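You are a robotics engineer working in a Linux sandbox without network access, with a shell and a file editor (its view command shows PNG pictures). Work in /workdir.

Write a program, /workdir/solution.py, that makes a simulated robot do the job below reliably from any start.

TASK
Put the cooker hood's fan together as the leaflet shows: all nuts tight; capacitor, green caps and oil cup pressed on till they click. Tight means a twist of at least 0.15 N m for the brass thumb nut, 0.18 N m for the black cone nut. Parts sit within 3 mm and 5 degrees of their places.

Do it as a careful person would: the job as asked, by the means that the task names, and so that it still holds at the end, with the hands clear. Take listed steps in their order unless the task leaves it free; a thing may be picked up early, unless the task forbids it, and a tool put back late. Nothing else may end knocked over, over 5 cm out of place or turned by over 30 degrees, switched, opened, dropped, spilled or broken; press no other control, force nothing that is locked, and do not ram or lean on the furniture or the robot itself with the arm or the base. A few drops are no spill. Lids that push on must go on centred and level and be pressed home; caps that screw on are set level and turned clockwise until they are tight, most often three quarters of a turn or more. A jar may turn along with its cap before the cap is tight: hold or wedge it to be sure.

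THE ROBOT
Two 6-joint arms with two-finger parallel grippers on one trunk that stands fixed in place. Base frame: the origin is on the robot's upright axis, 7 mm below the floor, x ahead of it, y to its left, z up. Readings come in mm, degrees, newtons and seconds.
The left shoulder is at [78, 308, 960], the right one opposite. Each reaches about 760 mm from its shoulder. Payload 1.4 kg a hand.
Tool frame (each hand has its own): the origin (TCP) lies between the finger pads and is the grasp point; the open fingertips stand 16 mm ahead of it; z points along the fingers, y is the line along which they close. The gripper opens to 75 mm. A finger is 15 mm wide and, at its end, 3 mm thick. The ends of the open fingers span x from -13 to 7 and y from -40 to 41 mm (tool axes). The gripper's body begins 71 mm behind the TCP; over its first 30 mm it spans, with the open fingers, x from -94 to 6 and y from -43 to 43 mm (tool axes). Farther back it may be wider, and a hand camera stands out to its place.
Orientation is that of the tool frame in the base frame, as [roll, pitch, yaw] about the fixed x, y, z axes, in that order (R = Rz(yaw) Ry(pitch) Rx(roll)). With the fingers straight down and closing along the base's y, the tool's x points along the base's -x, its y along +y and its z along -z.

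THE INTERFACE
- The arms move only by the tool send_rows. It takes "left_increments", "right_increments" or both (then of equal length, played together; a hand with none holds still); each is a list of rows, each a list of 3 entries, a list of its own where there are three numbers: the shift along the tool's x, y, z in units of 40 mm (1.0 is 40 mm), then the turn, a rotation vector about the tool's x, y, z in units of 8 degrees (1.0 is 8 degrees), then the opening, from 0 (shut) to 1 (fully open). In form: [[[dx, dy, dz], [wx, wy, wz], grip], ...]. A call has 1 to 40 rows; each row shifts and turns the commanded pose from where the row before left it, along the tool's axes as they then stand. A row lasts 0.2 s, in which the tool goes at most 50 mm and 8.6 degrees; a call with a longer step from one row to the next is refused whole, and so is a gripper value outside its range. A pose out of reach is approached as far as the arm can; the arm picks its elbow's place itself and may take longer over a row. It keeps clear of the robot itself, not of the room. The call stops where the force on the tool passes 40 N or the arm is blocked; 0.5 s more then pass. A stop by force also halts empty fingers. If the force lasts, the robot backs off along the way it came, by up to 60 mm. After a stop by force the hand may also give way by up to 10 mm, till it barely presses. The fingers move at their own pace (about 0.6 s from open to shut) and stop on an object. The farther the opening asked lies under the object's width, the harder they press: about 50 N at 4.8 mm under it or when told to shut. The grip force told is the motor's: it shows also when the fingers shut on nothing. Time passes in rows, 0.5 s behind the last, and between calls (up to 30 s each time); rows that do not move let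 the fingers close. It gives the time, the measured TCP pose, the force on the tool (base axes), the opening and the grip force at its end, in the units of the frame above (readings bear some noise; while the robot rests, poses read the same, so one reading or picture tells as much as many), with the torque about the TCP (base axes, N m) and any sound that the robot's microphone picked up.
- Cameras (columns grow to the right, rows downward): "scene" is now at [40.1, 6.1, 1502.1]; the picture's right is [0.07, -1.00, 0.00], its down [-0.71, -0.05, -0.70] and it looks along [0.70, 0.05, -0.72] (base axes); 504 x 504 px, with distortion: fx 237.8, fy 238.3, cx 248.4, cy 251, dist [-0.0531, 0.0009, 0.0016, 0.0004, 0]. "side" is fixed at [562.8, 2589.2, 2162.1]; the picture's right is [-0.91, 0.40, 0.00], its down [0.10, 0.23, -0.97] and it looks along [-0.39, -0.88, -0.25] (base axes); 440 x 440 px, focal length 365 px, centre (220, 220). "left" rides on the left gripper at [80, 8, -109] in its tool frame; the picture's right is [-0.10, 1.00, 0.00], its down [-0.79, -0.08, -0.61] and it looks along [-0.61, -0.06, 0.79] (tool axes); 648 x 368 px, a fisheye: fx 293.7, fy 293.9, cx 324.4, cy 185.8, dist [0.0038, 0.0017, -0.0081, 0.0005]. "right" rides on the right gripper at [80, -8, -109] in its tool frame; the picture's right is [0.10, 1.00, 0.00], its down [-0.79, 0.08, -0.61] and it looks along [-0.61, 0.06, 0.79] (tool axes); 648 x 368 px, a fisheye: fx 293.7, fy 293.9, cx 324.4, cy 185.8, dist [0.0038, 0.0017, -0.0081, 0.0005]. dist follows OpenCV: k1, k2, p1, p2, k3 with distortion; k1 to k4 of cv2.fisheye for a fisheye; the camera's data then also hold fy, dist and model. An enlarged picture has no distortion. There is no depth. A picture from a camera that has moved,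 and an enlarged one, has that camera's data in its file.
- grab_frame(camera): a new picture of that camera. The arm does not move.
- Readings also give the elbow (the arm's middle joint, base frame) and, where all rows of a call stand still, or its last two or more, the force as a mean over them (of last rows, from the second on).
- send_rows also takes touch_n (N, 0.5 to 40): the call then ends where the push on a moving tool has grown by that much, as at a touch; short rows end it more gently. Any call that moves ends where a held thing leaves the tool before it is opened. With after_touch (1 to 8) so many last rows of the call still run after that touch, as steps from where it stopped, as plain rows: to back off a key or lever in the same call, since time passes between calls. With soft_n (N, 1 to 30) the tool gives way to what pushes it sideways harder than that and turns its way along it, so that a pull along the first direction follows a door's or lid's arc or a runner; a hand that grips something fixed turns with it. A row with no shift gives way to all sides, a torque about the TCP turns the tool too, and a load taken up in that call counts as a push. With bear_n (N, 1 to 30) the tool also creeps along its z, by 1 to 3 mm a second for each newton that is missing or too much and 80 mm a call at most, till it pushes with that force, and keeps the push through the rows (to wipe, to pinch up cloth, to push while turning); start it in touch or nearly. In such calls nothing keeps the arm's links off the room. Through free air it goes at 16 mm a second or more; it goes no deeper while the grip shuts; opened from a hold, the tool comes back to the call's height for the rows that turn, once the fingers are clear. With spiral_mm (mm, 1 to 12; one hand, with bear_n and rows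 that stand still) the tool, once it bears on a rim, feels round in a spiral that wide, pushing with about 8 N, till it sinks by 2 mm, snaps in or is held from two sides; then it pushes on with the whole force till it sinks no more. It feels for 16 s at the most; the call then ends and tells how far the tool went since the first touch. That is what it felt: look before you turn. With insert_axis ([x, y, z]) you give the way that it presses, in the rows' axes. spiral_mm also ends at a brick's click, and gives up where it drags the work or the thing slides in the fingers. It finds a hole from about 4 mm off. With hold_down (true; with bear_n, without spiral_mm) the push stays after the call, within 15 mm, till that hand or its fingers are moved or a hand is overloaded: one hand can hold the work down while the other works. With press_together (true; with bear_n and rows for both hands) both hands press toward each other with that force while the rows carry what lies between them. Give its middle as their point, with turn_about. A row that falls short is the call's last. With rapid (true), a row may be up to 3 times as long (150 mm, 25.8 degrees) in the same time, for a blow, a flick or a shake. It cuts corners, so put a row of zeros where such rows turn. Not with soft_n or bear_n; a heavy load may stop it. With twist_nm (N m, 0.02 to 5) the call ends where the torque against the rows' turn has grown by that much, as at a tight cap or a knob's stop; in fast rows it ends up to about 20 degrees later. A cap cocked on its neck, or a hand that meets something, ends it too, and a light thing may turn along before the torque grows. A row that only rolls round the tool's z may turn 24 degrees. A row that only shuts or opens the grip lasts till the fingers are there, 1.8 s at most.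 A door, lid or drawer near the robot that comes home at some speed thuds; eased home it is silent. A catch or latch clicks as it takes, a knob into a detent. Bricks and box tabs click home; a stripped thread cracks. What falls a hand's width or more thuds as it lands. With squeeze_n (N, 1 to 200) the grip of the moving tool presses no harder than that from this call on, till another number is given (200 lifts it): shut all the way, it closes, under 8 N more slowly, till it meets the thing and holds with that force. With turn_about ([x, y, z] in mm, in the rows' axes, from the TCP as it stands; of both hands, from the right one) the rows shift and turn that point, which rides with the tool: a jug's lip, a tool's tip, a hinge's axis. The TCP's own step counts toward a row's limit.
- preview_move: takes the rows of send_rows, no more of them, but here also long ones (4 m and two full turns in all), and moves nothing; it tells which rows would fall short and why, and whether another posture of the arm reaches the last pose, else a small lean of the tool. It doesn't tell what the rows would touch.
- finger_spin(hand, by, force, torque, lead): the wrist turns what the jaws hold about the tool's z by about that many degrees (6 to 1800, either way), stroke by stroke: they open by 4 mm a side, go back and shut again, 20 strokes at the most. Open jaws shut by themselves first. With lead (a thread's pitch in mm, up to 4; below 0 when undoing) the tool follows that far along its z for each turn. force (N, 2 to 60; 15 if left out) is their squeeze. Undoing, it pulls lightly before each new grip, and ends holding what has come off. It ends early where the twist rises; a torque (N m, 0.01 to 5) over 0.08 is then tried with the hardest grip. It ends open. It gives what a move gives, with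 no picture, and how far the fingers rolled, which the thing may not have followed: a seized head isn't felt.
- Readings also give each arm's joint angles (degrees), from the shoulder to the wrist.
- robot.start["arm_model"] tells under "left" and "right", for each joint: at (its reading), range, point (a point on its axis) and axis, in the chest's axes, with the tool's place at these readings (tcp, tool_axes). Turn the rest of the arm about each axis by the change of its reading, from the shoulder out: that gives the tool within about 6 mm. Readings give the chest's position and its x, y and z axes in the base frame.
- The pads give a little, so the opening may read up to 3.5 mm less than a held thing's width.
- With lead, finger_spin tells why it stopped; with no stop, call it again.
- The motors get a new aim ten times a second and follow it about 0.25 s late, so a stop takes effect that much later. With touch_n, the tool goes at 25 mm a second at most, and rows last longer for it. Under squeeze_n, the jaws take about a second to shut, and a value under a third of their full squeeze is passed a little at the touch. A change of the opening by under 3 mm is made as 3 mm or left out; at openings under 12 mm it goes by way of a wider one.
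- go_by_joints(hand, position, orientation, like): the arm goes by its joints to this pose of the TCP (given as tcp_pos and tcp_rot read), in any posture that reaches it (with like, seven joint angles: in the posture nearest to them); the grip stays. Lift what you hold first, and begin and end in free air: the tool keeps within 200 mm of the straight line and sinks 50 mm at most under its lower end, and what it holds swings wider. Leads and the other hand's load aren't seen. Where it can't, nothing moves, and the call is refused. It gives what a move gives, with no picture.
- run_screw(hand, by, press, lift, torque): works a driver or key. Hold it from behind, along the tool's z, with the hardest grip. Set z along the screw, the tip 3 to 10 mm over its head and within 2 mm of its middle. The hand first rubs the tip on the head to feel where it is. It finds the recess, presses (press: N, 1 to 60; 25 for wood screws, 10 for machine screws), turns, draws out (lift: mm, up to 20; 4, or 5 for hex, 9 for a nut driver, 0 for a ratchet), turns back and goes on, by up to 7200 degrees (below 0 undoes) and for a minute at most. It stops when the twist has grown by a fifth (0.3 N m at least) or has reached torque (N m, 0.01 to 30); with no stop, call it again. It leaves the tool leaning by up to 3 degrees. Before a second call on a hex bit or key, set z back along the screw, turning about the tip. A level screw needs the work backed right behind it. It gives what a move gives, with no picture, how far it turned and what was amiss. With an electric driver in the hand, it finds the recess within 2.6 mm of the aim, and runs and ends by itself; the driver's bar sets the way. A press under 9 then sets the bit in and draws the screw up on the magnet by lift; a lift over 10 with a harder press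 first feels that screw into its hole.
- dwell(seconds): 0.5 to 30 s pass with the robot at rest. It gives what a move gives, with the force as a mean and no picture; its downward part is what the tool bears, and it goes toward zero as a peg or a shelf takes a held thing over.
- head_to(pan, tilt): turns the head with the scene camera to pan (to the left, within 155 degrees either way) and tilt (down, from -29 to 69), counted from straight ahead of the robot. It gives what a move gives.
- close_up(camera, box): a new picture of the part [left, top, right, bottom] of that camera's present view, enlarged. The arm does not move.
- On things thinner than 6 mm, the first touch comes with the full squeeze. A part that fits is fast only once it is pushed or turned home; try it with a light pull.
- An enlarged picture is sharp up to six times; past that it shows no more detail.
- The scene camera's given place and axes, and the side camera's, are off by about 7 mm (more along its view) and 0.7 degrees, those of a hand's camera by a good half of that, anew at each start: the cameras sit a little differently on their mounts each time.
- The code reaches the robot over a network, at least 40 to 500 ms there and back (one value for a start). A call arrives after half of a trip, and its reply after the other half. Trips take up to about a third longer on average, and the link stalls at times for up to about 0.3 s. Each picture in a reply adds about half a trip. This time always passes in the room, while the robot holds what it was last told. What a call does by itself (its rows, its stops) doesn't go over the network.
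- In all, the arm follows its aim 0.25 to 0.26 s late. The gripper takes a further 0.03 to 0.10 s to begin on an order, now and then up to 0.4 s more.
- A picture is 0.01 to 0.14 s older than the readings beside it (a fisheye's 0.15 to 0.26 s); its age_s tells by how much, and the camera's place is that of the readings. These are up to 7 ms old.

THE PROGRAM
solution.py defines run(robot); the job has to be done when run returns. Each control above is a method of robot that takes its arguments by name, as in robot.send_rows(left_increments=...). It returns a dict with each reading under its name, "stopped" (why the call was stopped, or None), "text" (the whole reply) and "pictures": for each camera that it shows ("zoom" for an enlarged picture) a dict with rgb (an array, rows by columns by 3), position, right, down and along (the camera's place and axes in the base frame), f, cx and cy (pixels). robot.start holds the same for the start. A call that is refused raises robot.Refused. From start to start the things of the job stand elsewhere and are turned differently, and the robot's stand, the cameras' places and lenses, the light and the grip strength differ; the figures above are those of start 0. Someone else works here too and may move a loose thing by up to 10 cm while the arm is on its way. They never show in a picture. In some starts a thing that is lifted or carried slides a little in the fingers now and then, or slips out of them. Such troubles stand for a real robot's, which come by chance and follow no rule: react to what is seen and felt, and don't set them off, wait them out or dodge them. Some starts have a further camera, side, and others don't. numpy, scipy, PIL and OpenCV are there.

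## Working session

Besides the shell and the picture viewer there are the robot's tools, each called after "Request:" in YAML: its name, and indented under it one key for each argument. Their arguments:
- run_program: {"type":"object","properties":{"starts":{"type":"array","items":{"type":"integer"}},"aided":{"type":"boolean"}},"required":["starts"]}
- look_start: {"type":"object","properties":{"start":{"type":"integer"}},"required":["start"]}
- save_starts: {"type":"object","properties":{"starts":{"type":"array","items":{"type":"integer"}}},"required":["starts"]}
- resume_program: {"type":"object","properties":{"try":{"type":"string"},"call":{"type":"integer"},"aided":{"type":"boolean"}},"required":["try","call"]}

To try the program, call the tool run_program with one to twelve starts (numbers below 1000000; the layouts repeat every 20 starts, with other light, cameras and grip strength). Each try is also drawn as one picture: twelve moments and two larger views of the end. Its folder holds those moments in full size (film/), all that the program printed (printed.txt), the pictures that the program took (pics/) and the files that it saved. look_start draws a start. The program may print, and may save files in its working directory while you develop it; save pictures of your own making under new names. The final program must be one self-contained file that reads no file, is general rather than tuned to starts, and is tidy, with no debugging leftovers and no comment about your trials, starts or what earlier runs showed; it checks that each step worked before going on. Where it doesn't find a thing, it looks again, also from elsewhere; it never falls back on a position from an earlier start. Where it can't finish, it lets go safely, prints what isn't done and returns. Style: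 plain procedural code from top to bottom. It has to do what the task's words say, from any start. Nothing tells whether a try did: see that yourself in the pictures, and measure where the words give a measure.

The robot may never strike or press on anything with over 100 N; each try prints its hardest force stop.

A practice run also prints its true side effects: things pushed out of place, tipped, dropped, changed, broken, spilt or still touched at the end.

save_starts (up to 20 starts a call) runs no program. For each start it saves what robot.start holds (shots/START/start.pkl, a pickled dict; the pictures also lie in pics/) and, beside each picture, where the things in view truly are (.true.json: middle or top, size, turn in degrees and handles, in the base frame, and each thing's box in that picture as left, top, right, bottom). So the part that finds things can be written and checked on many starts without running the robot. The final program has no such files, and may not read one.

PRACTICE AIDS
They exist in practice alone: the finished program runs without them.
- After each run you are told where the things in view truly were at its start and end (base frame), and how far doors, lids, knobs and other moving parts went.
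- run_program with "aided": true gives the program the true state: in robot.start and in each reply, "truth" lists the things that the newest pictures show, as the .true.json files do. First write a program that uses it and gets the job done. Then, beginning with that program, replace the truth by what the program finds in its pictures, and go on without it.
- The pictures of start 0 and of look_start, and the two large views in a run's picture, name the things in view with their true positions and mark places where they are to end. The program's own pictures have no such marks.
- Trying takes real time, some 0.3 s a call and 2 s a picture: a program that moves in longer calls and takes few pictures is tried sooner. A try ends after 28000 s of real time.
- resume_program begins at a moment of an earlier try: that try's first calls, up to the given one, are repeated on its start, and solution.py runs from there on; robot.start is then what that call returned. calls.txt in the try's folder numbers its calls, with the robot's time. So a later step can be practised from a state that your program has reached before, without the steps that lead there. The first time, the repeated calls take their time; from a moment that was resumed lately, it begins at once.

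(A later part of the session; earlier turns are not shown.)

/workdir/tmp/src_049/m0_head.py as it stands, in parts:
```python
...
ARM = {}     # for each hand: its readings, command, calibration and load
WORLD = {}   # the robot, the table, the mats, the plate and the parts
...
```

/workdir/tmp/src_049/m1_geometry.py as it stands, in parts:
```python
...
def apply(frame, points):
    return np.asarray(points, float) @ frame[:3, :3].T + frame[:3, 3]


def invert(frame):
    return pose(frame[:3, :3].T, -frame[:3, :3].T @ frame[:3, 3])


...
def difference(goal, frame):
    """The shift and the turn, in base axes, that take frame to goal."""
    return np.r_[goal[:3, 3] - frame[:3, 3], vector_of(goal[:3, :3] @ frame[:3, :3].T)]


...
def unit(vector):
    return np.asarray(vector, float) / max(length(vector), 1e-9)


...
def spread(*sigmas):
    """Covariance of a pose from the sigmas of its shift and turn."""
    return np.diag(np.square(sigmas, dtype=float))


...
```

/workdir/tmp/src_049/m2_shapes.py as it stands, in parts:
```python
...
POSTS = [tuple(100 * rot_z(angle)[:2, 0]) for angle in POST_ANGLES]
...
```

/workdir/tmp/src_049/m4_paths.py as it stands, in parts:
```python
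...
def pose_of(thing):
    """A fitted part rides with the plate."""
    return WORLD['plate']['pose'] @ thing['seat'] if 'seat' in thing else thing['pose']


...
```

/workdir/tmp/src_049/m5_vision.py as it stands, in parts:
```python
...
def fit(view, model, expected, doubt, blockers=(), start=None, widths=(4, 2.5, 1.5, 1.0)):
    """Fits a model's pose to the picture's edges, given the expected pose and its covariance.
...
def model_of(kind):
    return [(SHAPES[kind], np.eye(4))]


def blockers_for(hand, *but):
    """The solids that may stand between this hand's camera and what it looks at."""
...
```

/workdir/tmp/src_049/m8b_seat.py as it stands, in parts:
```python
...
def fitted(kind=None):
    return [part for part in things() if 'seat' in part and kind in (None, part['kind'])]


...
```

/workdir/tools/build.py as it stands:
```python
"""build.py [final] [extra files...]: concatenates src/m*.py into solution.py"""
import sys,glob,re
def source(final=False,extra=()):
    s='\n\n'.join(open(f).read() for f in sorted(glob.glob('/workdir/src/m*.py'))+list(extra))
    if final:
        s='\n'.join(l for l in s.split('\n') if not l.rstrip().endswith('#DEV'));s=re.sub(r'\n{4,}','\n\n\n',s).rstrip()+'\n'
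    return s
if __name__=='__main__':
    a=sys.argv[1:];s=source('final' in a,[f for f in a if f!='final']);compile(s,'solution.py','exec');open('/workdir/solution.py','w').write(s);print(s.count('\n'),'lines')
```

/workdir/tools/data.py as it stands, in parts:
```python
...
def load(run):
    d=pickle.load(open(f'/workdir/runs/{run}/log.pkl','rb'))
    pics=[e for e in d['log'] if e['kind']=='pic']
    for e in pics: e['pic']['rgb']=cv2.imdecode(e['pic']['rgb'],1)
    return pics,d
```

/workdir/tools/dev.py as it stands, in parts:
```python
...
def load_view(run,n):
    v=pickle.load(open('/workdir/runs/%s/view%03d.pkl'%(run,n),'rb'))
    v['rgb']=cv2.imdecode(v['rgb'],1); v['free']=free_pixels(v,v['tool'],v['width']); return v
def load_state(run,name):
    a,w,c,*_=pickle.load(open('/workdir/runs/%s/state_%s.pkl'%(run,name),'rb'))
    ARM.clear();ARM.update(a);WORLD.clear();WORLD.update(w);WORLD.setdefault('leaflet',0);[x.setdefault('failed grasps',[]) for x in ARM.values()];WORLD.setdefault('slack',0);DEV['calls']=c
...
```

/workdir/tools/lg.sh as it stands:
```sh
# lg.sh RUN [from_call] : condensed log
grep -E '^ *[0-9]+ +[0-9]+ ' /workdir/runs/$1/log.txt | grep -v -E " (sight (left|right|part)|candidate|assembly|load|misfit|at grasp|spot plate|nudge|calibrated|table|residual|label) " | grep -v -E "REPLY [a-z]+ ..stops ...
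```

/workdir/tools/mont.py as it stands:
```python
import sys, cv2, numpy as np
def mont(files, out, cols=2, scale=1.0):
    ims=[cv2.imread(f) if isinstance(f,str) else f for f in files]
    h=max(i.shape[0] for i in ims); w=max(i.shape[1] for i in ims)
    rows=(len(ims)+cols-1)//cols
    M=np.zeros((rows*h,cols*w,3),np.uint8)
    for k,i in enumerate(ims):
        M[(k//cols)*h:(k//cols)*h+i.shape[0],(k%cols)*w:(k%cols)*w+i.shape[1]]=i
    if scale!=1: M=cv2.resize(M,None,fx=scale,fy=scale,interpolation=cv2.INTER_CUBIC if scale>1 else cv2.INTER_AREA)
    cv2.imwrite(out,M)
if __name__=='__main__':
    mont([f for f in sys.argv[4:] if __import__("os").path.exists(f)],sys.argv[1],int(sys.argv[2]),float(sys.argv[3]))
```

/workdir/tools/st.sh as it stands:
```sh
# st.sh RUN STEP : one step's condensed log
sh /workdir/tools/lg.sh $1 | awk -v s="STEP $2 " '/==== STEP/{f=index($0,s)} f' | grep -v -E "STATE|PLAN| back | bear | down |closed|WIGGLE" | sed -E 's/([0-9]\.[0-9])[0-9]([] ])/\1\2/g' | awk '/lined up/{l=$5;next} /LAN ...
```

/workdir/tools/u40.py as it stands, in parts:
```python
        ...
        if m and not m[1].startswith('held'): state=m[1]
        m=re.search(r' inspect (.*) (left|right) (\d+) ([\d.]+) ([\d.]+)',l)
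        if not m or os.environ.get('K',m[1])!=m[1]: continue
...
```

View /workdir/tmp/m.png

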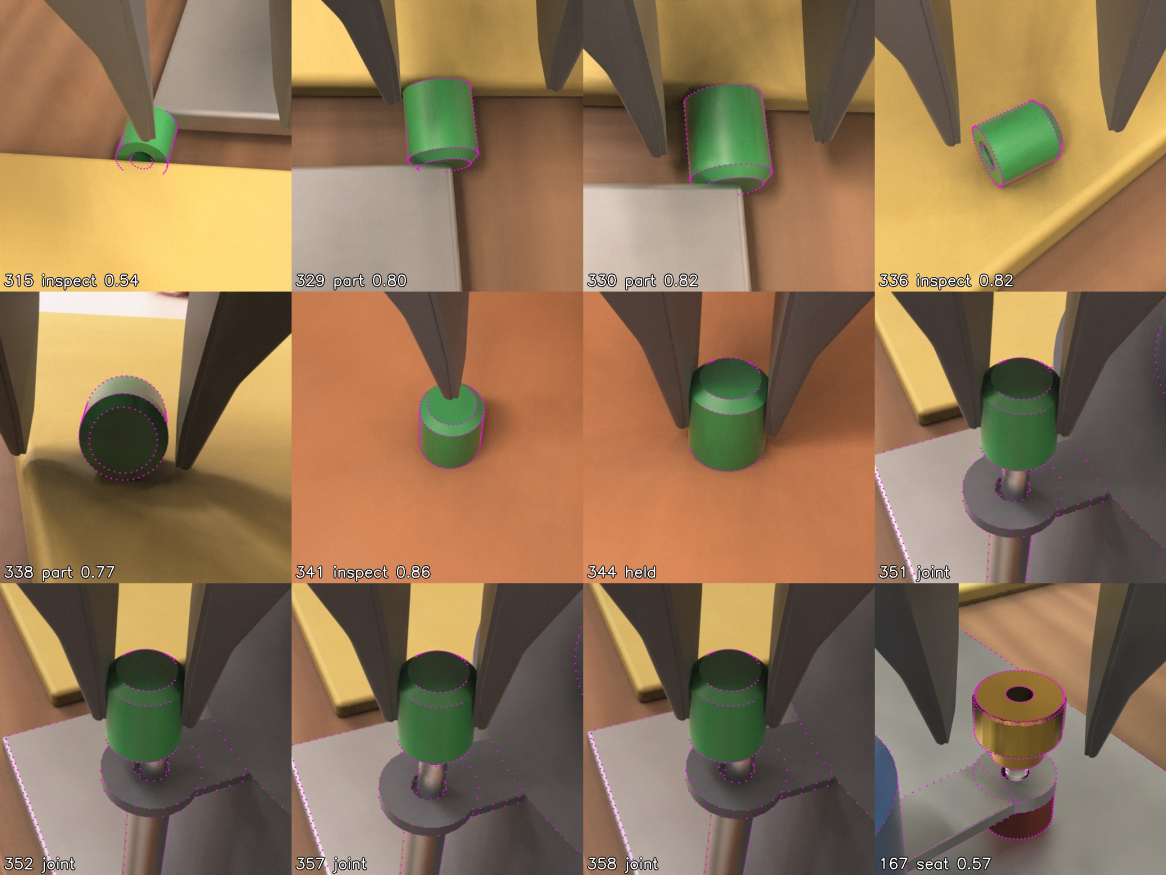

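```bash
cd /workdir; for r in runs/049_start* runs/048_start1[67]?; do grep -h "LANDED green" $r/log.txt | sed -E 's/ +/ /g; s/([0-9]\.[0-9])[0-9]/\1/g; s/.*cap//' | head -5 | sed "s/^/${r: -3}/" ; done | cut -c1-70 | paste - - | head -40; ls runs/049_start193/state_held* | tail -3; awk '$2>=1200 && $2<=1252' runs/049_start193/log.txt | sed -E 's/ +/ /g' | cut -c1-120
```

```text
181 267 [ 0.4 -0.2 9.7 -1.1 0.0 0. ] [-2.4 1.6 2.4]	181 281 [ 0.9 -0.4 9.3 -1.7 -2.1 0.0] [-1.6 0.7 1.4]
181 297 [ 0.3 -0.4 7.3 -1.4 -0.8 0. ] [-1.2 0.5 0.6]	182 306 [ 0.4 -0.0 10.0 -0.8 -1.1 0. ] [-2.4 1.7 2.9]
182 321 [-0.1 -0.0 10.5 -1.2 -2.3 -0.0] [-4.2 0.8 1.1]	182 344 [ 0.4 -0.3 7.9 -0.4 -1.5 0. ] [-0.6 1.6 1.1]
185 285 [ 0.7 -0.0 7.3 -0.8 -1.5 0. ] [-1.1 1.1 0.9]	185 300 [ 0.4 0.0 9.6 -1.5 -0.6 0.0] [-1.9 2.2 1. ]
185 324 [ 0.2 -0.2 8.7 -0.9 -1.6 -0. ] [-3. 2.6 2.5]	190 308 [ 0.6 -0.3 11.0 0.0 -0.7 -0. ] [0. 1. 1.3]
190 323 [ 1.3 -1.2 9.1 -1.1 -0.7 0.0] [-1.1 0.3 3.6]	190 336 [ 0.4 0.0 10.1 -1.9 -0.4 0.0] [-0.4 0.4 1.3]
191 326 [ 0.5 -0.8 9.2 -1.2 -0.3 0.0] [-1. 0.7 0.9]	191 340 [ 0.4 -0.4 9.8 -1.1 -1.1 0.0] [-4. 2. 2.6]
191 358 [-0.0 -0.2 10.4 -0.7 -1.0 -0. ] [-3.5 3. 1.7]	192 363 [ 0.5 -0.0 9.9 -0.7 -1.5 0.0] [-4.2 -0.1 1.2]
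192 377 [ 0.3 0.0 6.9 -1.0 -1.9 0.0] [-1.4 -0.2 -0.3]	192 392 [ 0.1 0.0 9.5 -1.1 -1.5 0.0] [-1.9 2.2 2. ]
193 292 [ 0.3 -1.0 8.8 -1.7 -0.9 0.0] [-1.5 2.2 0.9]	193 311 [ 0.4 -0.5 10.6 -0.5 -1.1 -0.0] [-1.4 1. 1.6]
193 352 [ 2.1 -1.7 0.8 1.5 0.1 0. ] [-1.5 -2.5 5. ]	193 358 [ 2.4 -2.5 1.2 2.4 1.1 0. ] [-2.6 -1.7 3.6]
193 363 [ 2.2 -1.9 1.2 2.4 0.7 0. ] [-1.8 -1.7 4.8]	196 299 [ 0.8 0.0 10.2 -0.7 -2.0 0. ] [-2.3 2.5 2.2]
196 315 [ 1.8 -0.9 9.3 -0.0 -1.4 -0. ] [-2.1 0.9 1.8]	196 330 [ 0.2 -0.3 8.4 -0.0 -2.0 -0.0] [-1.4 -0.5 1.4]
160 282 [ 0.0 -0.7 9.8 -1.8 -0.3 0.0] [-1.9 1. 1.1]	160 306 [ 0.3 0.2 10.0 -0.4 -1.3 0. ] [-2.1 0.9 0.8]
160 319 [ 0.3 -0.3 9.6 -1.5 -1.4 0. ] [-0.1 -0.8 1.2]	163 273 [ 1.2 0.7 7.9 0.7 -1.8 -0. ] [-1.1 -1. 1. ]
163 286 [ 0.2 -0.3 9.9 -0.7 -1.6 0. ] [-2.1 0.5 0.7]	163 300 [ 0.4 -0.3 8.2 -1.7 -1.3 0. ] [-1.3 1.1 0.3]
164 286 [ 0.4 -0.1 10.2 -1.5 -1.5 0.0] [-1.8 1.7 1.7]	164 304 [ 1.1 -0.4 6.6 -0.5 -1.8 0.0] [-0.6 1. 0.9]
164 318 [ 0.9 -0.4 7.2 -1.2 -1.6 0. ] [-1.4 0.4 0.6]	166 273 [ 0.7 -0.5 9.2 -1.4 -1.5 0.0] [-1.4 1.4 3.1]
166 286 [ 0.7 -0.3 9.2 -1.5 -1.7 0.0] [-0.8 0.6 0.7]	166 299 [ 0.0 0.0 7.1 -2.5 -1.5 0.0] [-1.1 0.7 0. ]
167 289 [ 1.1 0.0 7.7 0.0 -1.9 -0.0] [-1.9 -0.3 0.9]	167 303 [ 0.6 -0.5 9.7 -0.5 -1.3 -0. ] [-1. 0.9 0.4]
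167 316 [ 0.7 -0.9 7.1 -1.2 -1.2 -0. ] [-0.7 1.3 1.2]	171 361 [ 0.5 -0.6 9.8 -1.0 -0.9 0. ] [-3.9 3.3 1.4]
171 377 [ 0.4 -0.3 10.0 -0.7 -1.6 -0. ] [-3.2 1.7 2.6]	171 395 [ 1.1 1.1 8.9 1.4 -1.6 0.0] [-2.7 -1.9 0.9]
175 300 [ 0.4 -0.2 9.5 -1.4 -1.2 0.0] [-2.2 2.4 2.1]	175 325 [ 0.1 -0.2 10.2 -0.5 -1.8 -0. ] [-2.8 -0.7 2. ]
175 349 [ 0.1 -0.3 10.0 -0.9 -2.0 0. ] [-2. -1.3 0.5]	176 285 [ 0.6 -0.4 9.6 -1.1 -1.2 0. ] [-2.5 0.5 0.7]
176 298 [ 0.9 -0.6 11.1 -0.1 -1.5 -0. ] [-3.3 2.8 1.6]	176 311 [ 0.7 -0.1 6.8 0.1 -1.5 -0. ] [-2. -1.3 1.1]
179 284 [ 0.4 -0.2 9.6 -0.9 -1.5 0.0] [-3.5 1.3 1.4]	179 298 [ 0.0 -0.0 10.1 0.0 -2.2 -0.0] [-3.5 -0.2 0.6]
179 314 [ 0.2 0.2 6.9 -0.6 -2.0 0. ] [0.2 1.2 0.2]	
runs/049_start193/state_held831.pkl
runs/049_start193/state_held875.pkl
runs/049_start193/state_held958.pkl
2368 1200 closed green cap 15.0 16
2368 1201 load 344 0.89 [ 0. 0. -0.23 -0.56 0.17 0.13]
2370 1202 STATE held1202 cpu 238.18
2374 1204 assembly 345 0.66 [-1.22 2.38 0.13 -0.07 0.14 0.21]
2374 1205 assembly 346 0.65 [ 1.28 0.28 0.24 0.02 -0.29 -0.21]
2374 1205 load 346 0.84 [-0.11 0.08 0.12 -0.12 -0.07 0.03]
2378 1208 assembly 347 0.66 [-0.14 0.57 0.28 -0. -0.02 0.14]
2378 1208 load 347 0.81 [-0.02 -0.03 0.04 0.05 0.03 -0.01]
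2391 1216 nudge [ 0. 0. 0. -0.09 0.99 0. ] [ 0.02 0.02 0. -0.01 0.78 0. ]
2392 1217 nudge [ 0. 0. 0. -0.08 0.26 0. ] [-0.02 -0.03 0.02 -0.13 0. -0. ]
2392 1218 assembly 348 0.67 [-1.29 -0.07 0.28 -0.06 0.15 0.24]
2392 1219 assembly 349 0.72 [ 1.2 0.09 0.33 0.04 -0.27 -0.27]
2392 1219 load 349 0.85 [ 0.01 -0.02 -0.01 0.06 0.05 -0.02]
2392 1219 lined up 0 0.76 [-0.08 -1.11 -2.94 1. 0.56 0. ]
2394 1220 nudge [0. 0. 0. 0.05 0.22 0. ] [ 0.03 -0.02 -0.02 0.26 0.35 0.07]
2395 1221 nudge [ 0. 0. 0. -0.2 -0.04 0. ] [ 0.02 -0. 0.02 -0.45 -0.02 -0.01]
2396 1222 nudge [0. 0. 0. 0.24 0.02 0. ] [ 0.01 0.01 0.02 0.32 -0.01 -0.11]
2397 1223 nudge [ 0. -0. 0. -0.1 0.02 0. ] [-0.03 0.03 -0.03 0.01 -0.03 0.02]
2397 1224 assembly 350 0.69 [ 0.02 -0.05 -0.13 0.03 0.01 0. ]
2397 1224 load 350 0.8 [ 0.01 -0. -0.03 -0.03 -0.01 0.01]
2397 1224 lined up 1 0.56 [ 0. -0.21 -3.22 1.18 0.56 0. ]
2398 1225 nudge [ 0. 0. 0. -0.12 0.05 0. ] [ 0.02 0.06 -0.04 -0.08 0.08 -0. ]
2398 1226 assembly 351 0.69 [ 0.02 -0.1 -0.02 0.02 0.03 -0.03]
2398 1226 load 351 0.83 [ 0.01 -0.01 -0.03 0.07 -0.07 -0.02]
2398 1226 lined up 2 0.23 [-0.26 -0.48 -3.27 1.11 0.74 0. ]
2401 1228 assembly 352 0.73 [-0.28 0.01 -0.73 -0.13 -0. 0.09]
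2401 1228 load 352 0.83 [ 0.02 0. -0.03 -0.03 0.02 0.01]
2401 1228 LANDED green cap 352 [ 2.14 -1.7 0.85 1.52 0.19 0. ] [-1.5 -2.5 5. ]
2403 1230 assembly 353 0.68 [ 0.12 0.55 0.53 0.1 -0.05 0.04]
2403 1230 load 353 0.85 [-0.03 -0.01 0.02 0.03 -0.06 -0.01]
2407 1233 assembly 354 0.65 [ 1.71 -1.3 0.03 -0.01 -0.11 -0.17]
2407 1233 load 354 0.85 [-0.04 0.02 0.06 0.02 0.02 -0. ]
2422 1243 assembly 355 0.66 [-2.02 0.01 0.34 -0.1 0.11 0.23]
2422 1244 assembly 356 0.68 [ 1.25 0.23 0.4 0.01 -0.33 -0.22]
2422 1244 load 356 0.81 [-0. -0.04 0.05 0.07 0.11 -0.02]
2422 1244 lined up 0 3.87 [ 1.58 -3.87 -4.13 1.18 1.07 0. ]
2425 1246 nudge [0. 0. 0. 0.13 0.82 0. ] [-0.01 -0.02 0.02 0.04 0.72 -0. ]
2426 1247 nudge [0. 0. 0. 0.07 0.08 0. ] [ 0.15 0. -0.03 0.08 -0.02 0.01]
2427 1248 nudge [0. 0. 0. 0.02 0.42 0. ] [-0.02 -0.01 0.02 0.02 0.31 -0. ]
2427 1249 assembly 357 0.71 [-0.3 0. -0.01 0.03 0.03 -0.03]
2427 1249 load 357 0.8 [ 0.02 -0.01 -0.03 0.02 -0.02 -0. ]
2427 1249 lined up 1 0.55 [-0.46 -1.23 -4.16 1.94 1.72 0. ]
2430 1251 assembly 358 0.73 [-1.15 0.48 -0.72 -0.05 0.11 0.17]
2430 1251 load 358 0.79 [ 0.02 0. -0.04 0.04 -0.03 -0.01]
2430 1251 LANDED green cap 358 [ 2.41 -2.52 1.21 2.49 1.17 0. ] [-2.6 -1.7 3.6]
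```

```bash
cd /workdir/tools; cat ../src/m2_shapes.py | sed -n 60,107p; cat > u68.py <<'EOF'
from dev import *
run='049_start193';load_state(run,'held1202');h='right'
H=fitted('housing')[0];print('housing seat',H['seat'][:3,3],H['goal'][:3,3],[ (p['seat'][:3,3]-p['goal'][:3,3]).round(2) for p in fitted('green cap')])
for n in(348,351,355,357):
    v=load_view(run,n);ARM[h]['q']=v['q'];P=WORLD['plate']
    f=fit(v,model_of('plate'),P['pose'],spread(3,3,1,.3,.3,.6),blockers_for(h,P),widths=(7,5,3,2,1.3,1));P['pose']=f['pose']
    g=fit(v,model_of('housing'),pose_of(H),spread(1.5,1.5,.3,.1,.1,1),blockers_for(h,H),widths=(5,3,2,1.3,1))
    tip=apply(f['pose'],(*POSTS[2],131.6))
    print(n,v['q'].round(1),f['score'].round(2),'tip',tip,'cap-tip',(v['tool']@ARM[h]['hold'])[:3,3]-tip,'housing',g['score'].round(2),difference(invert(f['pose'])@g['pose'],H['goal']),'line',unit(tip-v['camera'][:3,3]))
EOF
python3 u68.py; python3 - <<'EOF'
import cv2,numpy as np
a=[cv2.imread('/workdir/runs/049_start193/v%d.jpg'%n) for n in(348,351,352)]
cv2.imwrite('/workdir/tmp/m.png',np.hstack([a[0]]+[cv2.resize(i[300:624,200:450],None,fx=2,fy=2) for i in a[1:]]))
EOF
```

```text
            'skin': skin, 'centre': centre, 'height': skin[:, 2].max(), 'girth': np.hypot(*skin.T[:2]).max(),
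            'size': np.linalg.norm(skin - centre, axis=1).max()}


def tube(inner, outer, bottom, top):
    return [(inner, bottom), (outer, bottom), (outer, top), (inner, top), (inner, bottom)]


AXIS = (0.0, 0.0)
STUD_ANGLES, POST_ANGLES = (90, 210, 330), (20, 160, 270)
STUDS = [tuple(62 * rot_z(angle)[:2, 0]) for angle in STUD_ANGLES]
POSTS = [tuple(100 * rot_z(angle)[:2, 0]) for angle in POST_ANGLES]
PLATE_SLAB = np.array([115.55, 110.6, 11.4])
MAT_HEIGHT = 10.0

SHAPES = {
    'plate': make_shape(
        [(post, [(4.95, 12), (4.95, 117.7), (2.9, 117.7), (2.9, 130.6), (2, 131.6), (0, 131.6)]) for post in POSTS]
        + [(stud, [(2.65, 12), (2.65, 36.6), (1.9, 37.6), (0, 37.6)]) for stud in STUDS],
        [((-115.55, -110.6, 4.8), PLATE_SLAB, 0),
         ((69.4, -98.5, 12.6), (110, -94.45, 22.5), 0), ((69.4, -75.55, 12.6), (110, -71.5, 22.5), 0),
         ((69.4, -98.5, 12.6), (73.35, -71.5, 22.5), 0), ((106.05, -98.5, 12.6), (110, -71.5, 22.5), 0)], 3.5),
    'capacitor': make_shape([], [((-16, -9, 0), (16, 9, 34), 0)], 1.5),
    'rubber mount': make_shape([(AXIS, tube(3.5, 10, 0, 12))]),
    'motor': make_shape(
        [(AXIS, [(0, 0), (26, 0), (26, 31), (4, 31), (4, 65), (3, 65), (3, 72), (2, 73), (0, 73)])]
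        + [(stud, tube(3.8, 11, 0, 4)) for stud in STUDS],
        [((15, -9, 0), (56, 9, 4), angle) for angle in STUD_ANGLES], 2),
    'thumb nut': make_shape(
        [(AXIS, [(3.35, 0), (7, 0), (7, 7), (11.1, 7), (11.1, 17.3), (10.6, 18), (3.35, 18), (3.35, 0)])]),
    'spacer': make_shape([(AXIS, tube(4.4, 9, 0, 12))]),
    'impeller': make_shape(
        [(AXIS, [(4.4, 0), (64, 0), (64, 3), (12, 3), (12, 18), (4.4, 18), (4.4, 0)]),
         (AXIS, [(64, 3), (64, 42), (54, 42)])], step=2.5),
    'cone nut': make_shape(
        [(AXIS, [(0, 14), (4, 14), (4, 0), (13.95, 0.3), (13.95, 14.6), (10.1, 24.3), (2.3, 30), (0, 30)])]),
    'housing': make_shape(
        [(AXIS, [(78, 104), (78, 0), (81, 0), (81, 108), (53, 108), (53, 122), (50, 122), (50, 105)])]
        + [(post, tube(3.9, 11.1, 105, 108)) for post in POSTS],
        [((-27.9, 75, 61), (27.9, 114.3, 104.4), 0)]
        + [((80, -9, 105.2), (93, 9, 107.4), angle) for angle in POST_ANGLES], 3),
    'green cap': make_shape([(AXIS, [(0, 12), (3.4, 12), (3.4, 0), (8, 0), (8, 16), (6, 18), (0, 18)])]),
    'grease guard': make_shape(
        [(AXIS, [(47.5, 0), (48.5, 8.5), (55, 8.5), (55, 11.5), (44.8, 11.5), (24.5, 23.9), (24.5, 27.5),
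                 (17.9, 27.5), (17.9, 40.9), (17.5, 42), (0, 42)])], step=2.5),
    'oil cup': make_shape(
        [(AXIS, [(0, 26), (18.5, 26), (18.5, 0), (23, 0), (23, 26), (20, 29), (0, 29)])], step=1.5),
}
housing seat [-0.48 -0.23 12.  ] [ 0.  0. 12.] [array([-0.27,  0.2 ,  0.  ]), array([-0.37, -0.03,  0.  ])]
348 [ 45.   26.1  89.6  50.9  88.2 -12.5] 0.8 tip [337.55 -21.47 878.39] cap-tip [1.   1.74 3.13] housing 0.63 [-0.99  0.07 -0.06 -0.04 -0.02 -0.05] line [ 0.37  0.55 -0.75]
351 [ 44.9  26.   89.6  50.9  88.3 -12.5] 0.82 tip [339.36 -19.64 877.82] cap-tip [-0.48 -0.89  3.93] housing 0.62 [ 1.1  -1.25  0.22 -0.23  0.08 -0.24] line [ 0.37  0.55 -0.75]
355 [ 45.6  26.   89.5  50.9  88.5 -13.3] 0.78 tip [338.04 -21.81 877.88] cap-tip [-0.57  4.45  4.82] housing 0.61 [-0.83  0.35  0.   -0.03 -0.01 -0.21] line [ 0.37  0.53 -0.76]
357 [ 45.6  26.   89.5  51.   89.4 -13.3] 0.8 tip [339.56 -19.84 877.83] cap-tip [-0.28 -0.13  4.93] housing 0.66 [ 1.14 -1.04  0.31 -0.17  0.08 -0.3 ] line [ 0.37  0.54 -0.75]
```

View /workdir/tmp/m.png

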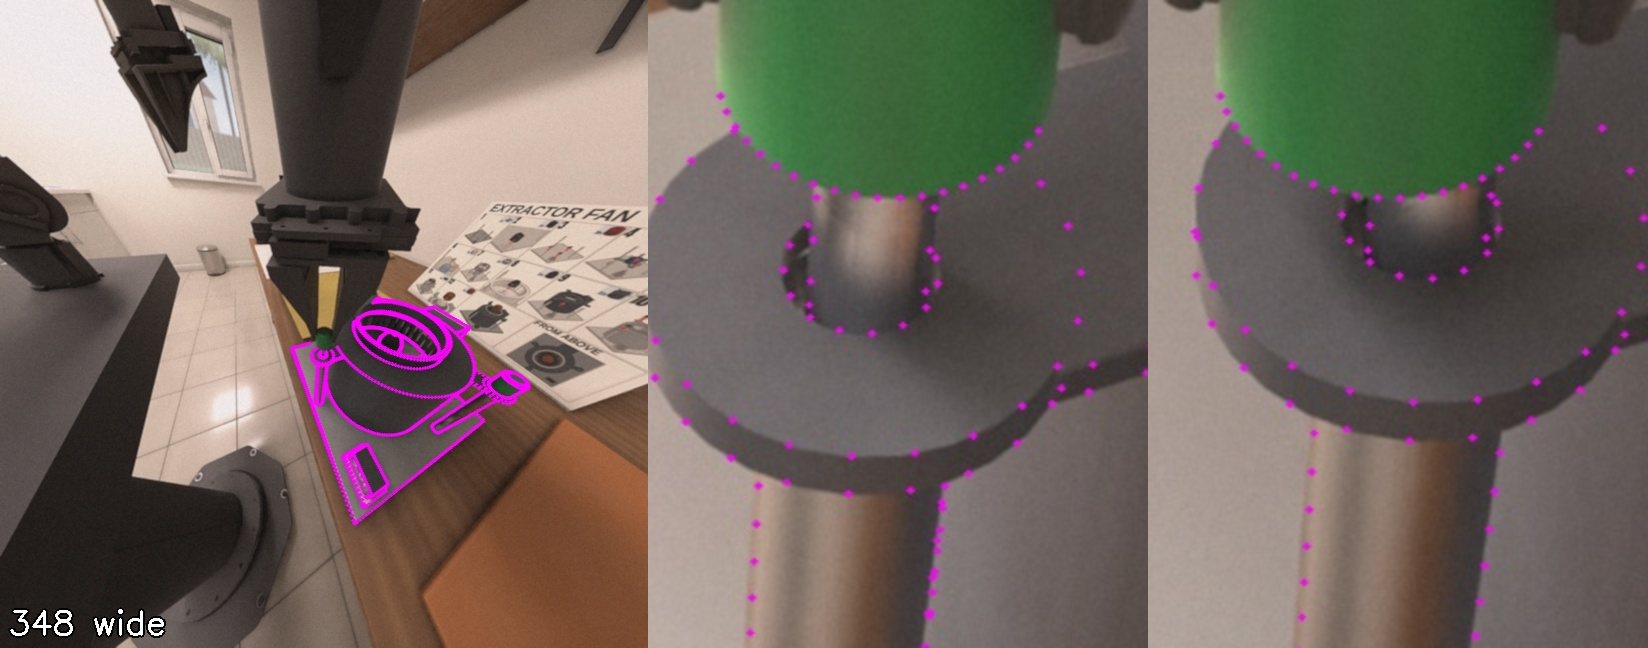

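```bash
cd /workdir/tools; cat > u69.py <<'EOF'
"""joint changes over landings"""
from dev import *
import re
for run in sys.argv[2:]:
    load_state(run,'stock')
    for l in open('/workdir/runs/%s/log.txt'%run):
        m=re.search(r'LANDED (%s) (\d+) (\[.*?\]) (\[.*?\])'%sys.argv[1],l)
        if m:
            n=int(m[2]);a,b=[pickle.load(open('/workdir/runs/%s/view%03d.pkl'%(run,k),'rb')) for k in(n-1,n)]
            print(run[-3:],n,a['hand'][0],a['q'].round(),(b['q']-a['q']).round(2),'tcp',(b['tool']-a['tool'])[:3,3].round(1),'sunk',m[3].strip('[]').split()[:3])
EOF
python3 u69.py 'green cap' 049_start193 049_start190 045_start153 | sed -E 's/ +/ /g'
```

```text
193 292 l [47. 52. 51. 39. 87. -1.] [ 0.07 1.29 0.21 -0.3 0.06 0. ] tcp [ -1. 0.4 -13.5] sunk ['0.31', '-1.06', '8.86']
193 311 l [ 32. 39. 71. 47. 100. 26.] [ 0.05 1.53 0.24 -0.29 -0.03 0.01] tcp [ -1.5 0.4 -13.5] sunk ['0.49', '-0.59', '10.6']
193 352 r [ 45. 26. 90. 51. 88. -12.] [ 0.42 0.78 -0.06 0.02 0.01 0.04] tcp [-2.5 1.6 -4.9] sunk ['2.14', '-1.7', '0.85']
193 358 r [ 46. 26. 89. 51. 89. -13.] [ 0.52 0.89 0.02 0.04 -0.11 -0.02] tcp [-3.5 1.8 -5.9] sunk ['2.41', '-2.52', '1.21']
193 363 r [ 45. 26. 89. 51. 89. -15.] [ 0.48 0.71 0.14 -0.06 -0.07 0. ] tcp [-3.4 1.6 -5.3] sunk ['2.28', '-1.9', '1.28']
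193 371 r [ 45. 26. 89. 52. 88. -17.] [ 0.56 0.91 -0.04 0.04 -0.01 0.06] tcp [-3.4 2.1 -5.8] sunk ['1.89', '-2.16', '1.3']
193 377 r [ 45. 26. 89. 52. 88. -18.] [ 0.49 0.87 0.07 -0.02 -0.02 -0.01] tcp [-3.2 1.5 -6. ] sunk ['1.14', '-2.06', '1.64']
193 384 r [ 45. 26. 89. 52. 87. -19.] [ 0.43 0.98 -0.12 0.13 -0.09 -0.05] tcp [-2.9 1.5 -6. ] sunk ['2.36', '-2.76', '1.42']
193 396 r [ 45. 27. 89. 52. 88. -13.] [ 0.5 1.07 0. -0.03 0.35 0.05] tcp [-2.5 0.9 -7. ] sunk ['1.37', '-0.58', '2.13']
193 401 r [ 45. 27. 88. 52. 89. -13.] [ 0.3 0.61 0.04 -0.01 -0.12 -0.01] tcp [-2.3 1.1 -4.2] sunk ['0.26', '-1.94', '1.03']
193 407 r [ 45. 27. 89. 52. 89. -15.] [ 0.39 1. 0.07 -0.05 0.22 0.03] tcp [-2.3 0.5 -6.8] sunk ['1.36', '-0.78', '2.04']
193 412 r [ 45. 27. 89. 52. 89. -16.] [ 0.27 0.75 -0.11 0.16 -0.06 -0.05] tcp [-2.1 0.7 -4.5] sunk ['0.22', '-1.64', '2.04']
193 418 r [ 45. 27. 89. 52. 88. -17.] [ 0.65 0.77 0.01 0.05 -0.08 -0.07] tcp [-4. 2.5 -5.1] sunk ['1.87', '-3.04', '1.6']
193 424 r [ 45. 27. 89. 52. 88. -19.] [ 0.54 0.91 0.03 -0.06 -0.08 0.01] tcp [-3.4 2.1 -6.1] sunk ['2.02', '-2.87', '1.5']
190 308 l [43. 46. 62. 35. 87. -1.] [-0. 1.34 0.85 -1.12 -0.02 -0. ] tcp [ -0.4 0.7 -16.1] sunk ['0.64', '-0.31', '11.04']
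190 323 l [ 27. 45. 58. 65. 83. -33.] [ 0.03 1.55 0.3 -0.2 -0.02 -0.01] tcp [ -2. 0.8 -13.5] sunk ['1.38', '-1.2', '9.13']
190 336 l [ 47. 20. 100. 36. 90. 0.] [ 0.04 1.98 0.02 -0.39 -0.09 0.04] tcp [ -0.7 0.2 -13.2] sunk ['0.47', '0.02', '10.16']
153 316 r [ 21. 21. 103. 26. 87. -5.] [ 0.02 2.02 -0.03 -0.38 0.04 0.02] tcp [ -0.9 -0.4 -14. ] sunk ['0.63', '0.36', '9.93']
153 329 l [31. 51. 50. 64. 89. -2.] [-0.03 1.88 -0.01 -0.21 -0.06 -0.03] tcp [ -1.1 0.9 -15.3] sunk ['-0.1', '0.05', '10.6']
153 343 l [51. 24. 96. 34. 90. 2.] [ 0.08 1.75 0.21 -0.51 -0.01 0.04] tcp [ -1.2 0.5 -13. ] sunk ['0.21', '-0.66', '9.24']
```

```bash
cd /workdir; grep -h "REPLY\|REFUSED" runs/049_start193/log.txt | sed -E 's/ +/ /g' | cut -c1-250 | head -20; cat runs/04[589]_start*/log.txt | grep -h "REPLY\|REFUSED" | sed -E 's/^ *[0-9]+ +[0-9]+ //; s/[0-9.]+/N/g; s/left|right/H/g' | cut -c1-260 | sort | uniq -c | sort -rn | head -30
```

```text
 346 188 REPLY right ['heard: snap']
2076 1039 REPLY left ['heard: snap']
2108 1060 REPLY left ['stopped in row 3 (left hand): the held thing left the tool; the commanded pose is now the measured one']
2160 1098 REPLY left ['heard: snap']
   2222 REPLY H ['stops so far: N, the hardest at N N']
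    110 REPLY H ['heard: snap']
     20 REPLY H ['the H forearm leant on something, up to N N', 'stops so far: N']
     12 REPLY H ['heard: snap', 'stops so far: N, the hardest at N N']
     11 REPLY H ['stopped in row N (H hand): the held thing H the tool; the commanded pose is now the measured one']
     10 REPLY H ['stops so far: N']
      8 REPLY H ['H hand out of reach, approached as far as the arm can: row N (row N: the arm would meet the other arm; short by N mm and N degrees)']
      3 REPLY H ['stops so far: N, the hardest at N N', 'stopped in row N (H hand): the force on the tool passed its limit at N N (the readings are from after the stop); the commanded pose is now the measured one']
      2 REPLY H ['the H forearm leant on something, up to N N', 'stops so far: N', 'stopped in row N (H hand): the arm was blocked (forearm on something outside); the commanded pose is now the measured one']
      2 REPLY H ['heard: thud', 'stopped in row N (H hand): the held thing H the tool; the commanded pose is now the measured one']
      1 REPLY H ['the H forearm leant on something, up to N N']
      1 REPLY H ['the H forearm leant on something, up to N N', 'stops so far: N', 'stopped in row N (H hand): the arm was blocked; the commanded pose is now the measured one']
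      1 REPLY H ['heard: thud', 'stops so far: N, the hardest at N N', 'stopped in row N (H hand): the held thing H the tool; the commanded pose is now the measured one']
      1 REPLY H ['heard: snap', 'stops so far: N, the hardest at N N', 'stopped in row N (H hand): the force on the tool passed its limit at N N (the readings are from after the stop); the commanded pose is now the measured one']
```

```bash
cd /workdir; sh tools/st.sh 049_start194 0 140 | head -40; echo;  sh tools/lg.sh 049_start189 | grep "STEP\|REPLY"; 
```

```text
116 ==== STEP 0 capacitor
118 inspect capacitor right 48 0.8 82.9 [-4.9 3.7 -1.5]
118 PICK right capacitor (270, 60, 0) [329.1 -250.0 755.4]
127 inspect motor right 51 0.7 0.3 [0.0 -1.1 0.7]
129 inspect capacitor right 52 0.5 1.1 [-5.0 -4.9 2.5]
129 PICK right capacitor (180, 12, 0) [332.9 -272.3 745.1]
158 LANDED capacitor 63 [0.2 -1.8 0.9 -4.0 6.2 0. ] [0.6 0.7 1.8 1.1 -0.2 -0.3] [0. 0.1 7.6] miss 0.2
185 LANDED capacitor 70 [0.1 -1.6 0.8 -4.6 6.3 0.2 ] [0.6 -0.0 1.6 1. -0.2 -0.1] [-0.2 -1.7 7.6] miss 0.4
214 LANDED capacitor 78 [0.1 -1.7 1. -4.3 6.1 0.3] [0.5 0.4 1.8 1.2 0.2 -0.0] [-0.1 -0.8 7.6] miss 0.5
228 LANDED capacitor 84 [0.2 -1.6 0.9 -4.4 6.1 0.1 ] [0.6 -0.0 1.5 0.9 -0.0 -0.1] [0.8 0.9 8.1] miss 0.3
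251 LANDED capacitor 92 [0.1 -1.6 0.8 -4.1 6.0 0.3] [3.8 0.8 1.0 1.2 -0.6 0.3] [-0.4 0. 6.2] miss 0.3
269 LANDED capacitor 99 [0.1 -1.5 0.7 -4.5 6.6 0.0] [0.6 -0.2 1.5 0.7 -0.0 -0.2] [0.6 0.6 6.3] miss 0.4
270 SET DOWN right [413.3 -353.2 744.6] 0.0
281 inspect capacitor right 102 0.7 1.1 [-1.4 -0.4 -0.3]
281 PICK right capacitor (0, 12, 0) [410.0 -352.7 745.5]
327 LANDED capacitor 115 [0.1 -1.8 1.0 -4.3 6.2 0.4] [0.4 0.1 1.5 1.2 0.1 0.1] [-1.1 -0.7 7.1] miss 0.8
351 LANDED capacitor 122 [0.1 -1.7 0.9 -4.3 5.9 0.4] [0.6 0.7 1.6 1.0 0.0 -0.2] [1.4 1.4 6.4] miss 0.2
385 LANDED capacitor 131 [0.1 -1.7 0.9 -4.0 6.3 0.3] [0.6 -0.1 1.7 1.0 -0.0 -0.2] [-0.4 -0.4 8. ] miss 0.6
405 LANDED capacitor 138 [0.1 -1.8 1.1 -4.3 6.5 0.0] [0.5 -0.1 1.6 1.0 0.0 0.0] [-0.7 -1.3 7.5] miss 0.4
424 LANDED capacitor 144 [0.2 -1.8 1.2 -4.5 5.5 0.1] [0.5 0.1 1.4 1.1 0.1 -0.0] [0.3 1.3 6.6] miss 0.1
454 LANDED capacitor 151 [0.1 -1.5 0.6 -4.4 6.3 0.2] [0.5 0.0 1.5 0.9 0.1 -0.0] [1.2 1.2 7. ] miss 0.4
455 SET DOWN right [413.3 -353.2 744.6] 0.0
466 inspect capacitor right 154 0.8 1.5 [-0.0 -0.6 -0.8]
466 PICK right capacitor (180, 12, 0) [411.9 -353.4 745.0]
499 LANDED capacitor 165 [0.1 -1.9 1.2 -4.3 6.1 0.2] [0.5 -0.1 1.5 0.6 -0.0 -0.0] [0. 0.8 7.7] miss 0.5
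521 LANDED capacitor 172 [0.1 -1.8 0.9 -4.0 6.1 0.2] [0.6 -0.1 1.7 1.1 -0.0 -0.1] [-0.3 0.1 7.2] miss 0.4
548 LANDED capacitor 179 [0.1 -1.9 1.3 -5.1 6.4 0.0] [0.6 -0.3 1.7 0.8 0.0 -0.1] [0.5 -0.7 6.5] miss 0.3
567 Traceback (most recent call last):

110 ==== STEP 0 capacitor
207 REPLY right ['heard: snap']
213 ==== STEP 1 rubber mount
510 REPLY left ['heard: thud', 'stopped in row 10 (left hand): the held thing left the tool; the commanded pose is now the measured one']
```

```bash
cd /workdir; python3 tools/mont.py tmp/m.png 4 0.5 runs/049_start194/v{48,49,50,52,55,61,62,63}.jpg runs/049_start194/v0{48,49,50,52,55,61,62,63}.jpg && echo made;  for r in runs/049_start* runs/048_start1[67]?; do grep -h "LANDED cap" $r/log.txt | sed -E 's/ +/ /g; s/([0-9]\.[0-9])[0-9]/\1/g; s/.*capacitor//' | head -2 | sed "s/^/${r: -3}/" ; done
```

```text
made
181 63 [ 0.1 -0.3 -0.3 -4.3 6.5 0.6] [ 0.1 -0.9 3.3 0.1 0.2 -0.0] [0.6 0.2 5.8]
182 74 [ 0.1 -0.5 -0.3 -4.4 6.1 0.5] [ 0.2 -1.1 3.8 0.1 0.1 0.0] [-0.4 -1.1 6.5]
185 70 [ 0.0 0.6 0.6 2.2 5.8 -0.3] [-0.0 1.3 4.5 0.5 -0.3 -0.3] [-0.3 -0.2 6.8]
188 74 [ 0.1 0.8 1.1 6.5 3. -0.2] [ 0.2 1.6 3.7 0.5 0.6 -0.3] [-0.4 -0.8 7.7]
189 75 [ 0.1 -0.7 -0.2 -4.9 5.9 0.7] [ 0.0 -1.0 3.7 0.4 0.5 0.1] [0.6 0.2 6.1]
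190 68 [ 0.2 -0.9 0.4 -3.1 6.4 -0.0] [ 0.1 -1.2 3.9 0.6 -0.0 0.0] [-0.6 -0.1 6.7]
191 61 [-5.1 0.5 0.7 -2.8 8.8 0.6] [-5.1 0.5 0.7 -2.8 8.8 0.6] [-1.8 0.5 2.2]
191 67 [-5.3 0.5 0.4 -2.4 8.8 0.7] [-5.3 0.5 0.4 -2.4 8.8 0.7] [-0.2 0.2 1.2]
192 68 [-1.4 -0.8 1.5 3.4 5.5 -0.5] [-1.9 -0.8 5.7 0.7 0.4 -0.0] [ 1.2 -0.2 6.2]
193 68 [ 0.0 -0.6 -0.2 -3.5 6.6 0.4] [-0.0 -1.1 3.1 -0.1 0.1 -0.0] [-0.6 -0.1 5.9]
194 63 [ 0.2 -1.8 0.9 -4.0 6.2 0. ] [ 0.6 0.7 1.8 1.1 -0.2 -0.3] [0. 0.1 7.6]
194 70 [ 0.1 -1.6 0.8 -4.6 6.3 0.2 ] [ 0.6 -0.0 1.6 1. -0.2 -0.1] [-0.2 -1.7 7.6]
196 74 [ 0.4 2.2 1.3 6.8 2.1 -0.5] [ 0.5 2.0 3.8 0.3 -0.3 -0.2] [ 0. -1.8 4.5]
197 63 [ 0.0 -1.1 0.6 -3.2 6.9 0.2] [ 0.3 -1.7 4.4 0.3 -0.4 -0.2] [ 1.3 -0.6 6.2]
160 63 [ 0.2 -0.7 0.0 -3.9 6.5 0.2] [ 0.2 -1.4 4.0 -0.4 0.0 0.3] [-0.3 -0.3 6.2]
163 62 [ 0.2 -0.4 -0.3 -4.4 6.0 0.3] [ 0.0 -0.9 3.1 -0.0 0. 0.7] [-0.7 0.6 4.5]
164 69 [ 0.1 -0.7 0.3 -4.5 6.4 0.4 ] [ 0.3 -1.3 4.2 0.0 0.1 0.1] [-0.4 -0.7 6.1]
166 63 [-2.8 -0.7 2.3 -5.3 6.1 0.1] [-2.2 -0.7 5.7 0.2 -0.3 -0.2] [ 1. -0.1 5.8]
167 63 [-0.0 -0.9 0.4 -3.2 7.3 0.4] [ 0.0 -1.7 4.0 0.0 -0.3 -0.5] [0.1 0.4 5.5]
171 88 [-7.2 1.1 -0.4 -3.2 8.7 1.1] [-7.2 1.1 -0.4 -3.2 8.7 1.1] [1.1 2.5 0.8]
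171 93 [-6.5 1.0 -0.3 -2.9 9.1 0.6] [-6.5 1.0 -0.3 -2.9 9.1 0.6] [-0.8 1.2 1.2]
173 67 [ 0.0 -0.5 -0.2 -2.8 6.8 0.4] [ 0. -0.7 3.2 1.0 -0.1 -0.0] [1.1 0.2 5.7]
174 65 [-1.7 -0.1 2.0 -4.6 5.2 0.0] [-2.0 -0.3 5.5 0.3 0.4 0.1] [0.7 1.1 5.9]
175 68 [-1.4 -0.2 1.8 -4.9 5.3 -0.1] [-1.0 -0.2 5.4 0.1 0.4 -0.2] [0.7 0.9 6.5]
176 62 [ 0.4 1.6 1.3 6.5 2.0 -0.4 ] [ 0.4 1.6 3.9 -0.6 -0.2 -0.4] [ 1.6 -1.1 5.1]
179 64 [-2.4 -0.2 1.9 -4.3 6.0 -0.0] [-2.1 -0.3 5.2 0.6 0.0 -0.1] [1.1 0.6 7.7]
```

View /workdir/tmp/m.png

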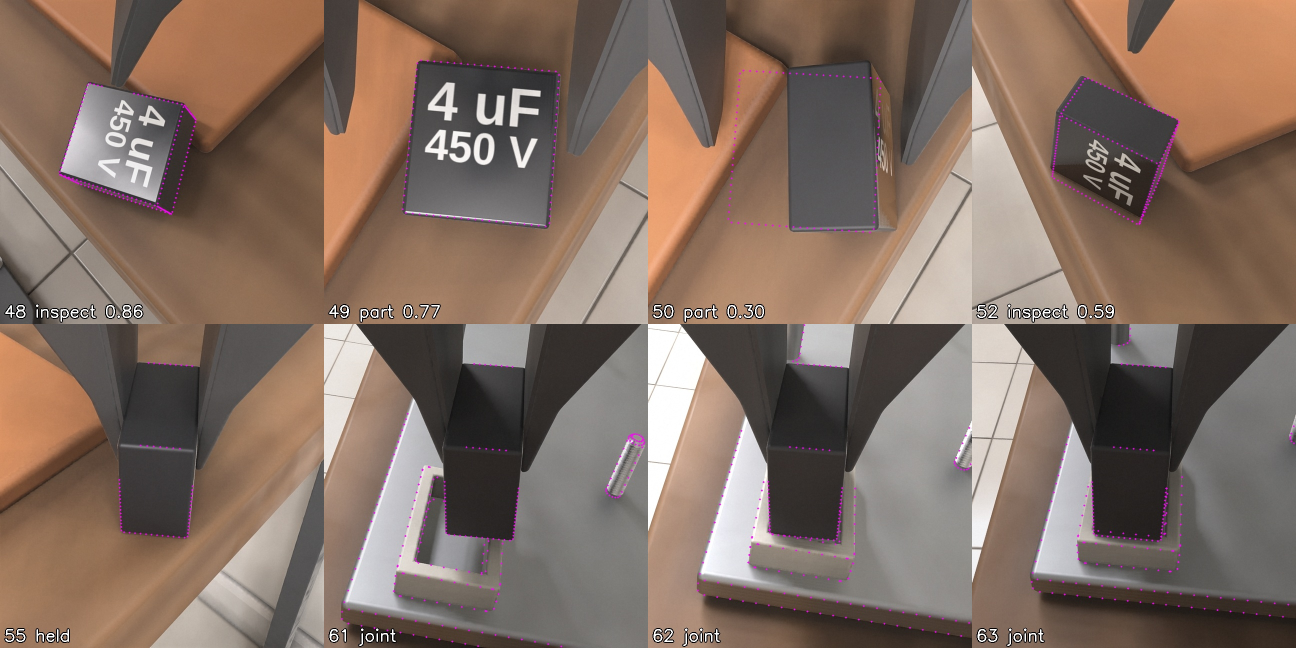

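```bash
cd /workdir; sh tools/st.sh 049_start189 1 130 | head -50
```

```text
213 ==== STEP 1 rubber mount
216 inspect rubber mount left 79 0.9 0.2 [1.3 1.7 -0.4]
216 ends 0.0 0.0 0.8 0.13
216 PICK left rubber mount (30, 12, 0) [357.8 369.5 751.3]
220 inspect housing left 81 0.8 0.2 [-0.2 1.7 -0.1]
222 inspect rubber mount left 82 0.0 83.4 [3.9 9.6 7.7]
230 inspect housing left 86 0.7 0.2 [0.4 -0.5 0.6]
232 inspect rubber mount left 87 0.8 0.2 [0.5 -0.7 0.4]
232 ends 0.0 0.0 0.8 0.13
232 PICK left rubber mount (0, 12, 0) [383.2 322.0 751.2]
276 LANDED rubber mount 100 [-5.6 2.8 2.2 4.6 12.5 -0. ] [-3.3 1.2 6.6] miss 3.4
290 SET DOWN left [428.0 347.3 751.1] 0.0
301 inspect rubber mount left 113 0.9 0.2 [3.3 1.4 -3.3]
301 ends 0.0 0.0 0.7 0.24
301 PICK left rubber mount (0, 12, 0) [426.4 348.9 751.4]
341 LANDED rubber mount 126 [-5.0 2.7 3.2 -1.6 -0.8 0.0] [-3.2 0.6 8.5] miss 3.4
375 LANDED rubber mount 135 [-7.2 4.7 2.9 -1.6 -2.5 0.0] [-2.5 0.8 6.7] miss 4.1
408 LANDED rubber mount 144 [-5.2 2.3 3.2 -0.9 -1.2 0.0] [-2.3 0.4 7. ] miss 3.7
444 LANDED rubber mount 153 [-5.6 2.5 3.2 -1.6 -3.6 0.0] [-2.3 -0.4 8.7] miss 3.3
472 LANDED rubber mount 162 [-3.9 2.0 2.6 -0.6 -1.1 0.0] [-1.6 -0.4 7.3] miss 3.7
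508 LANDED rubber mount 171 [-5.6 3.0 2.7 -1.3 -3.5 0.0] [-2.2 0.8 6.4] miss 3.5
509 SET DOWN left [428.0 347.3 751.1] 0.0
510 REPLY left ['heard: thud', 'stopped in row 10 (left hand): the held thing left the tool; the commanded pose is now the measure
511 BUMP left [-78.2 119.7 -62.2 0.2 4.5 16.2]
511 LOST rubber mount 0.0 17.5
517 inspect housing left 173 0.8 0.2 [-0.3 0.3 -0.2]
519 inspect rubber mount left 174 0.9 0.1 [0.8 0.8 0.8]
519 ends 0.0 0.0 0.6 0.13
519 PICK left rubber mount (0, 12, 0) [472.1 279.1 751.5 ]
555 LANDED rubber mount 187 [-3.2 1.9 3.5 -5.0 -8.8 0.0] [-1.1 0.8 6.3] miss 3.1
591 LANDED rubber mount 196 [-5.6 3.4 2.7 -0.3 -0.9 0. ] [-0.3 1.4 8. ] miss 3.8
624 LANDED rubber mount 205 [0.9 0.6 12.7 -0.8 -2.0 0.0] [1.4 -0.8 3. ] miss 3.2
628 PUSHED [-0.2 1.2 11.9 -0.2 -0.8 0. ]
632 SEAT rubber mount 208 0.8 [-0.7 61.8 23.0] 7.54
632 PICK left rubber mount (0, 12, 0) [502.1 89.3 764.4]
664 Traceback (most recent call last):
```

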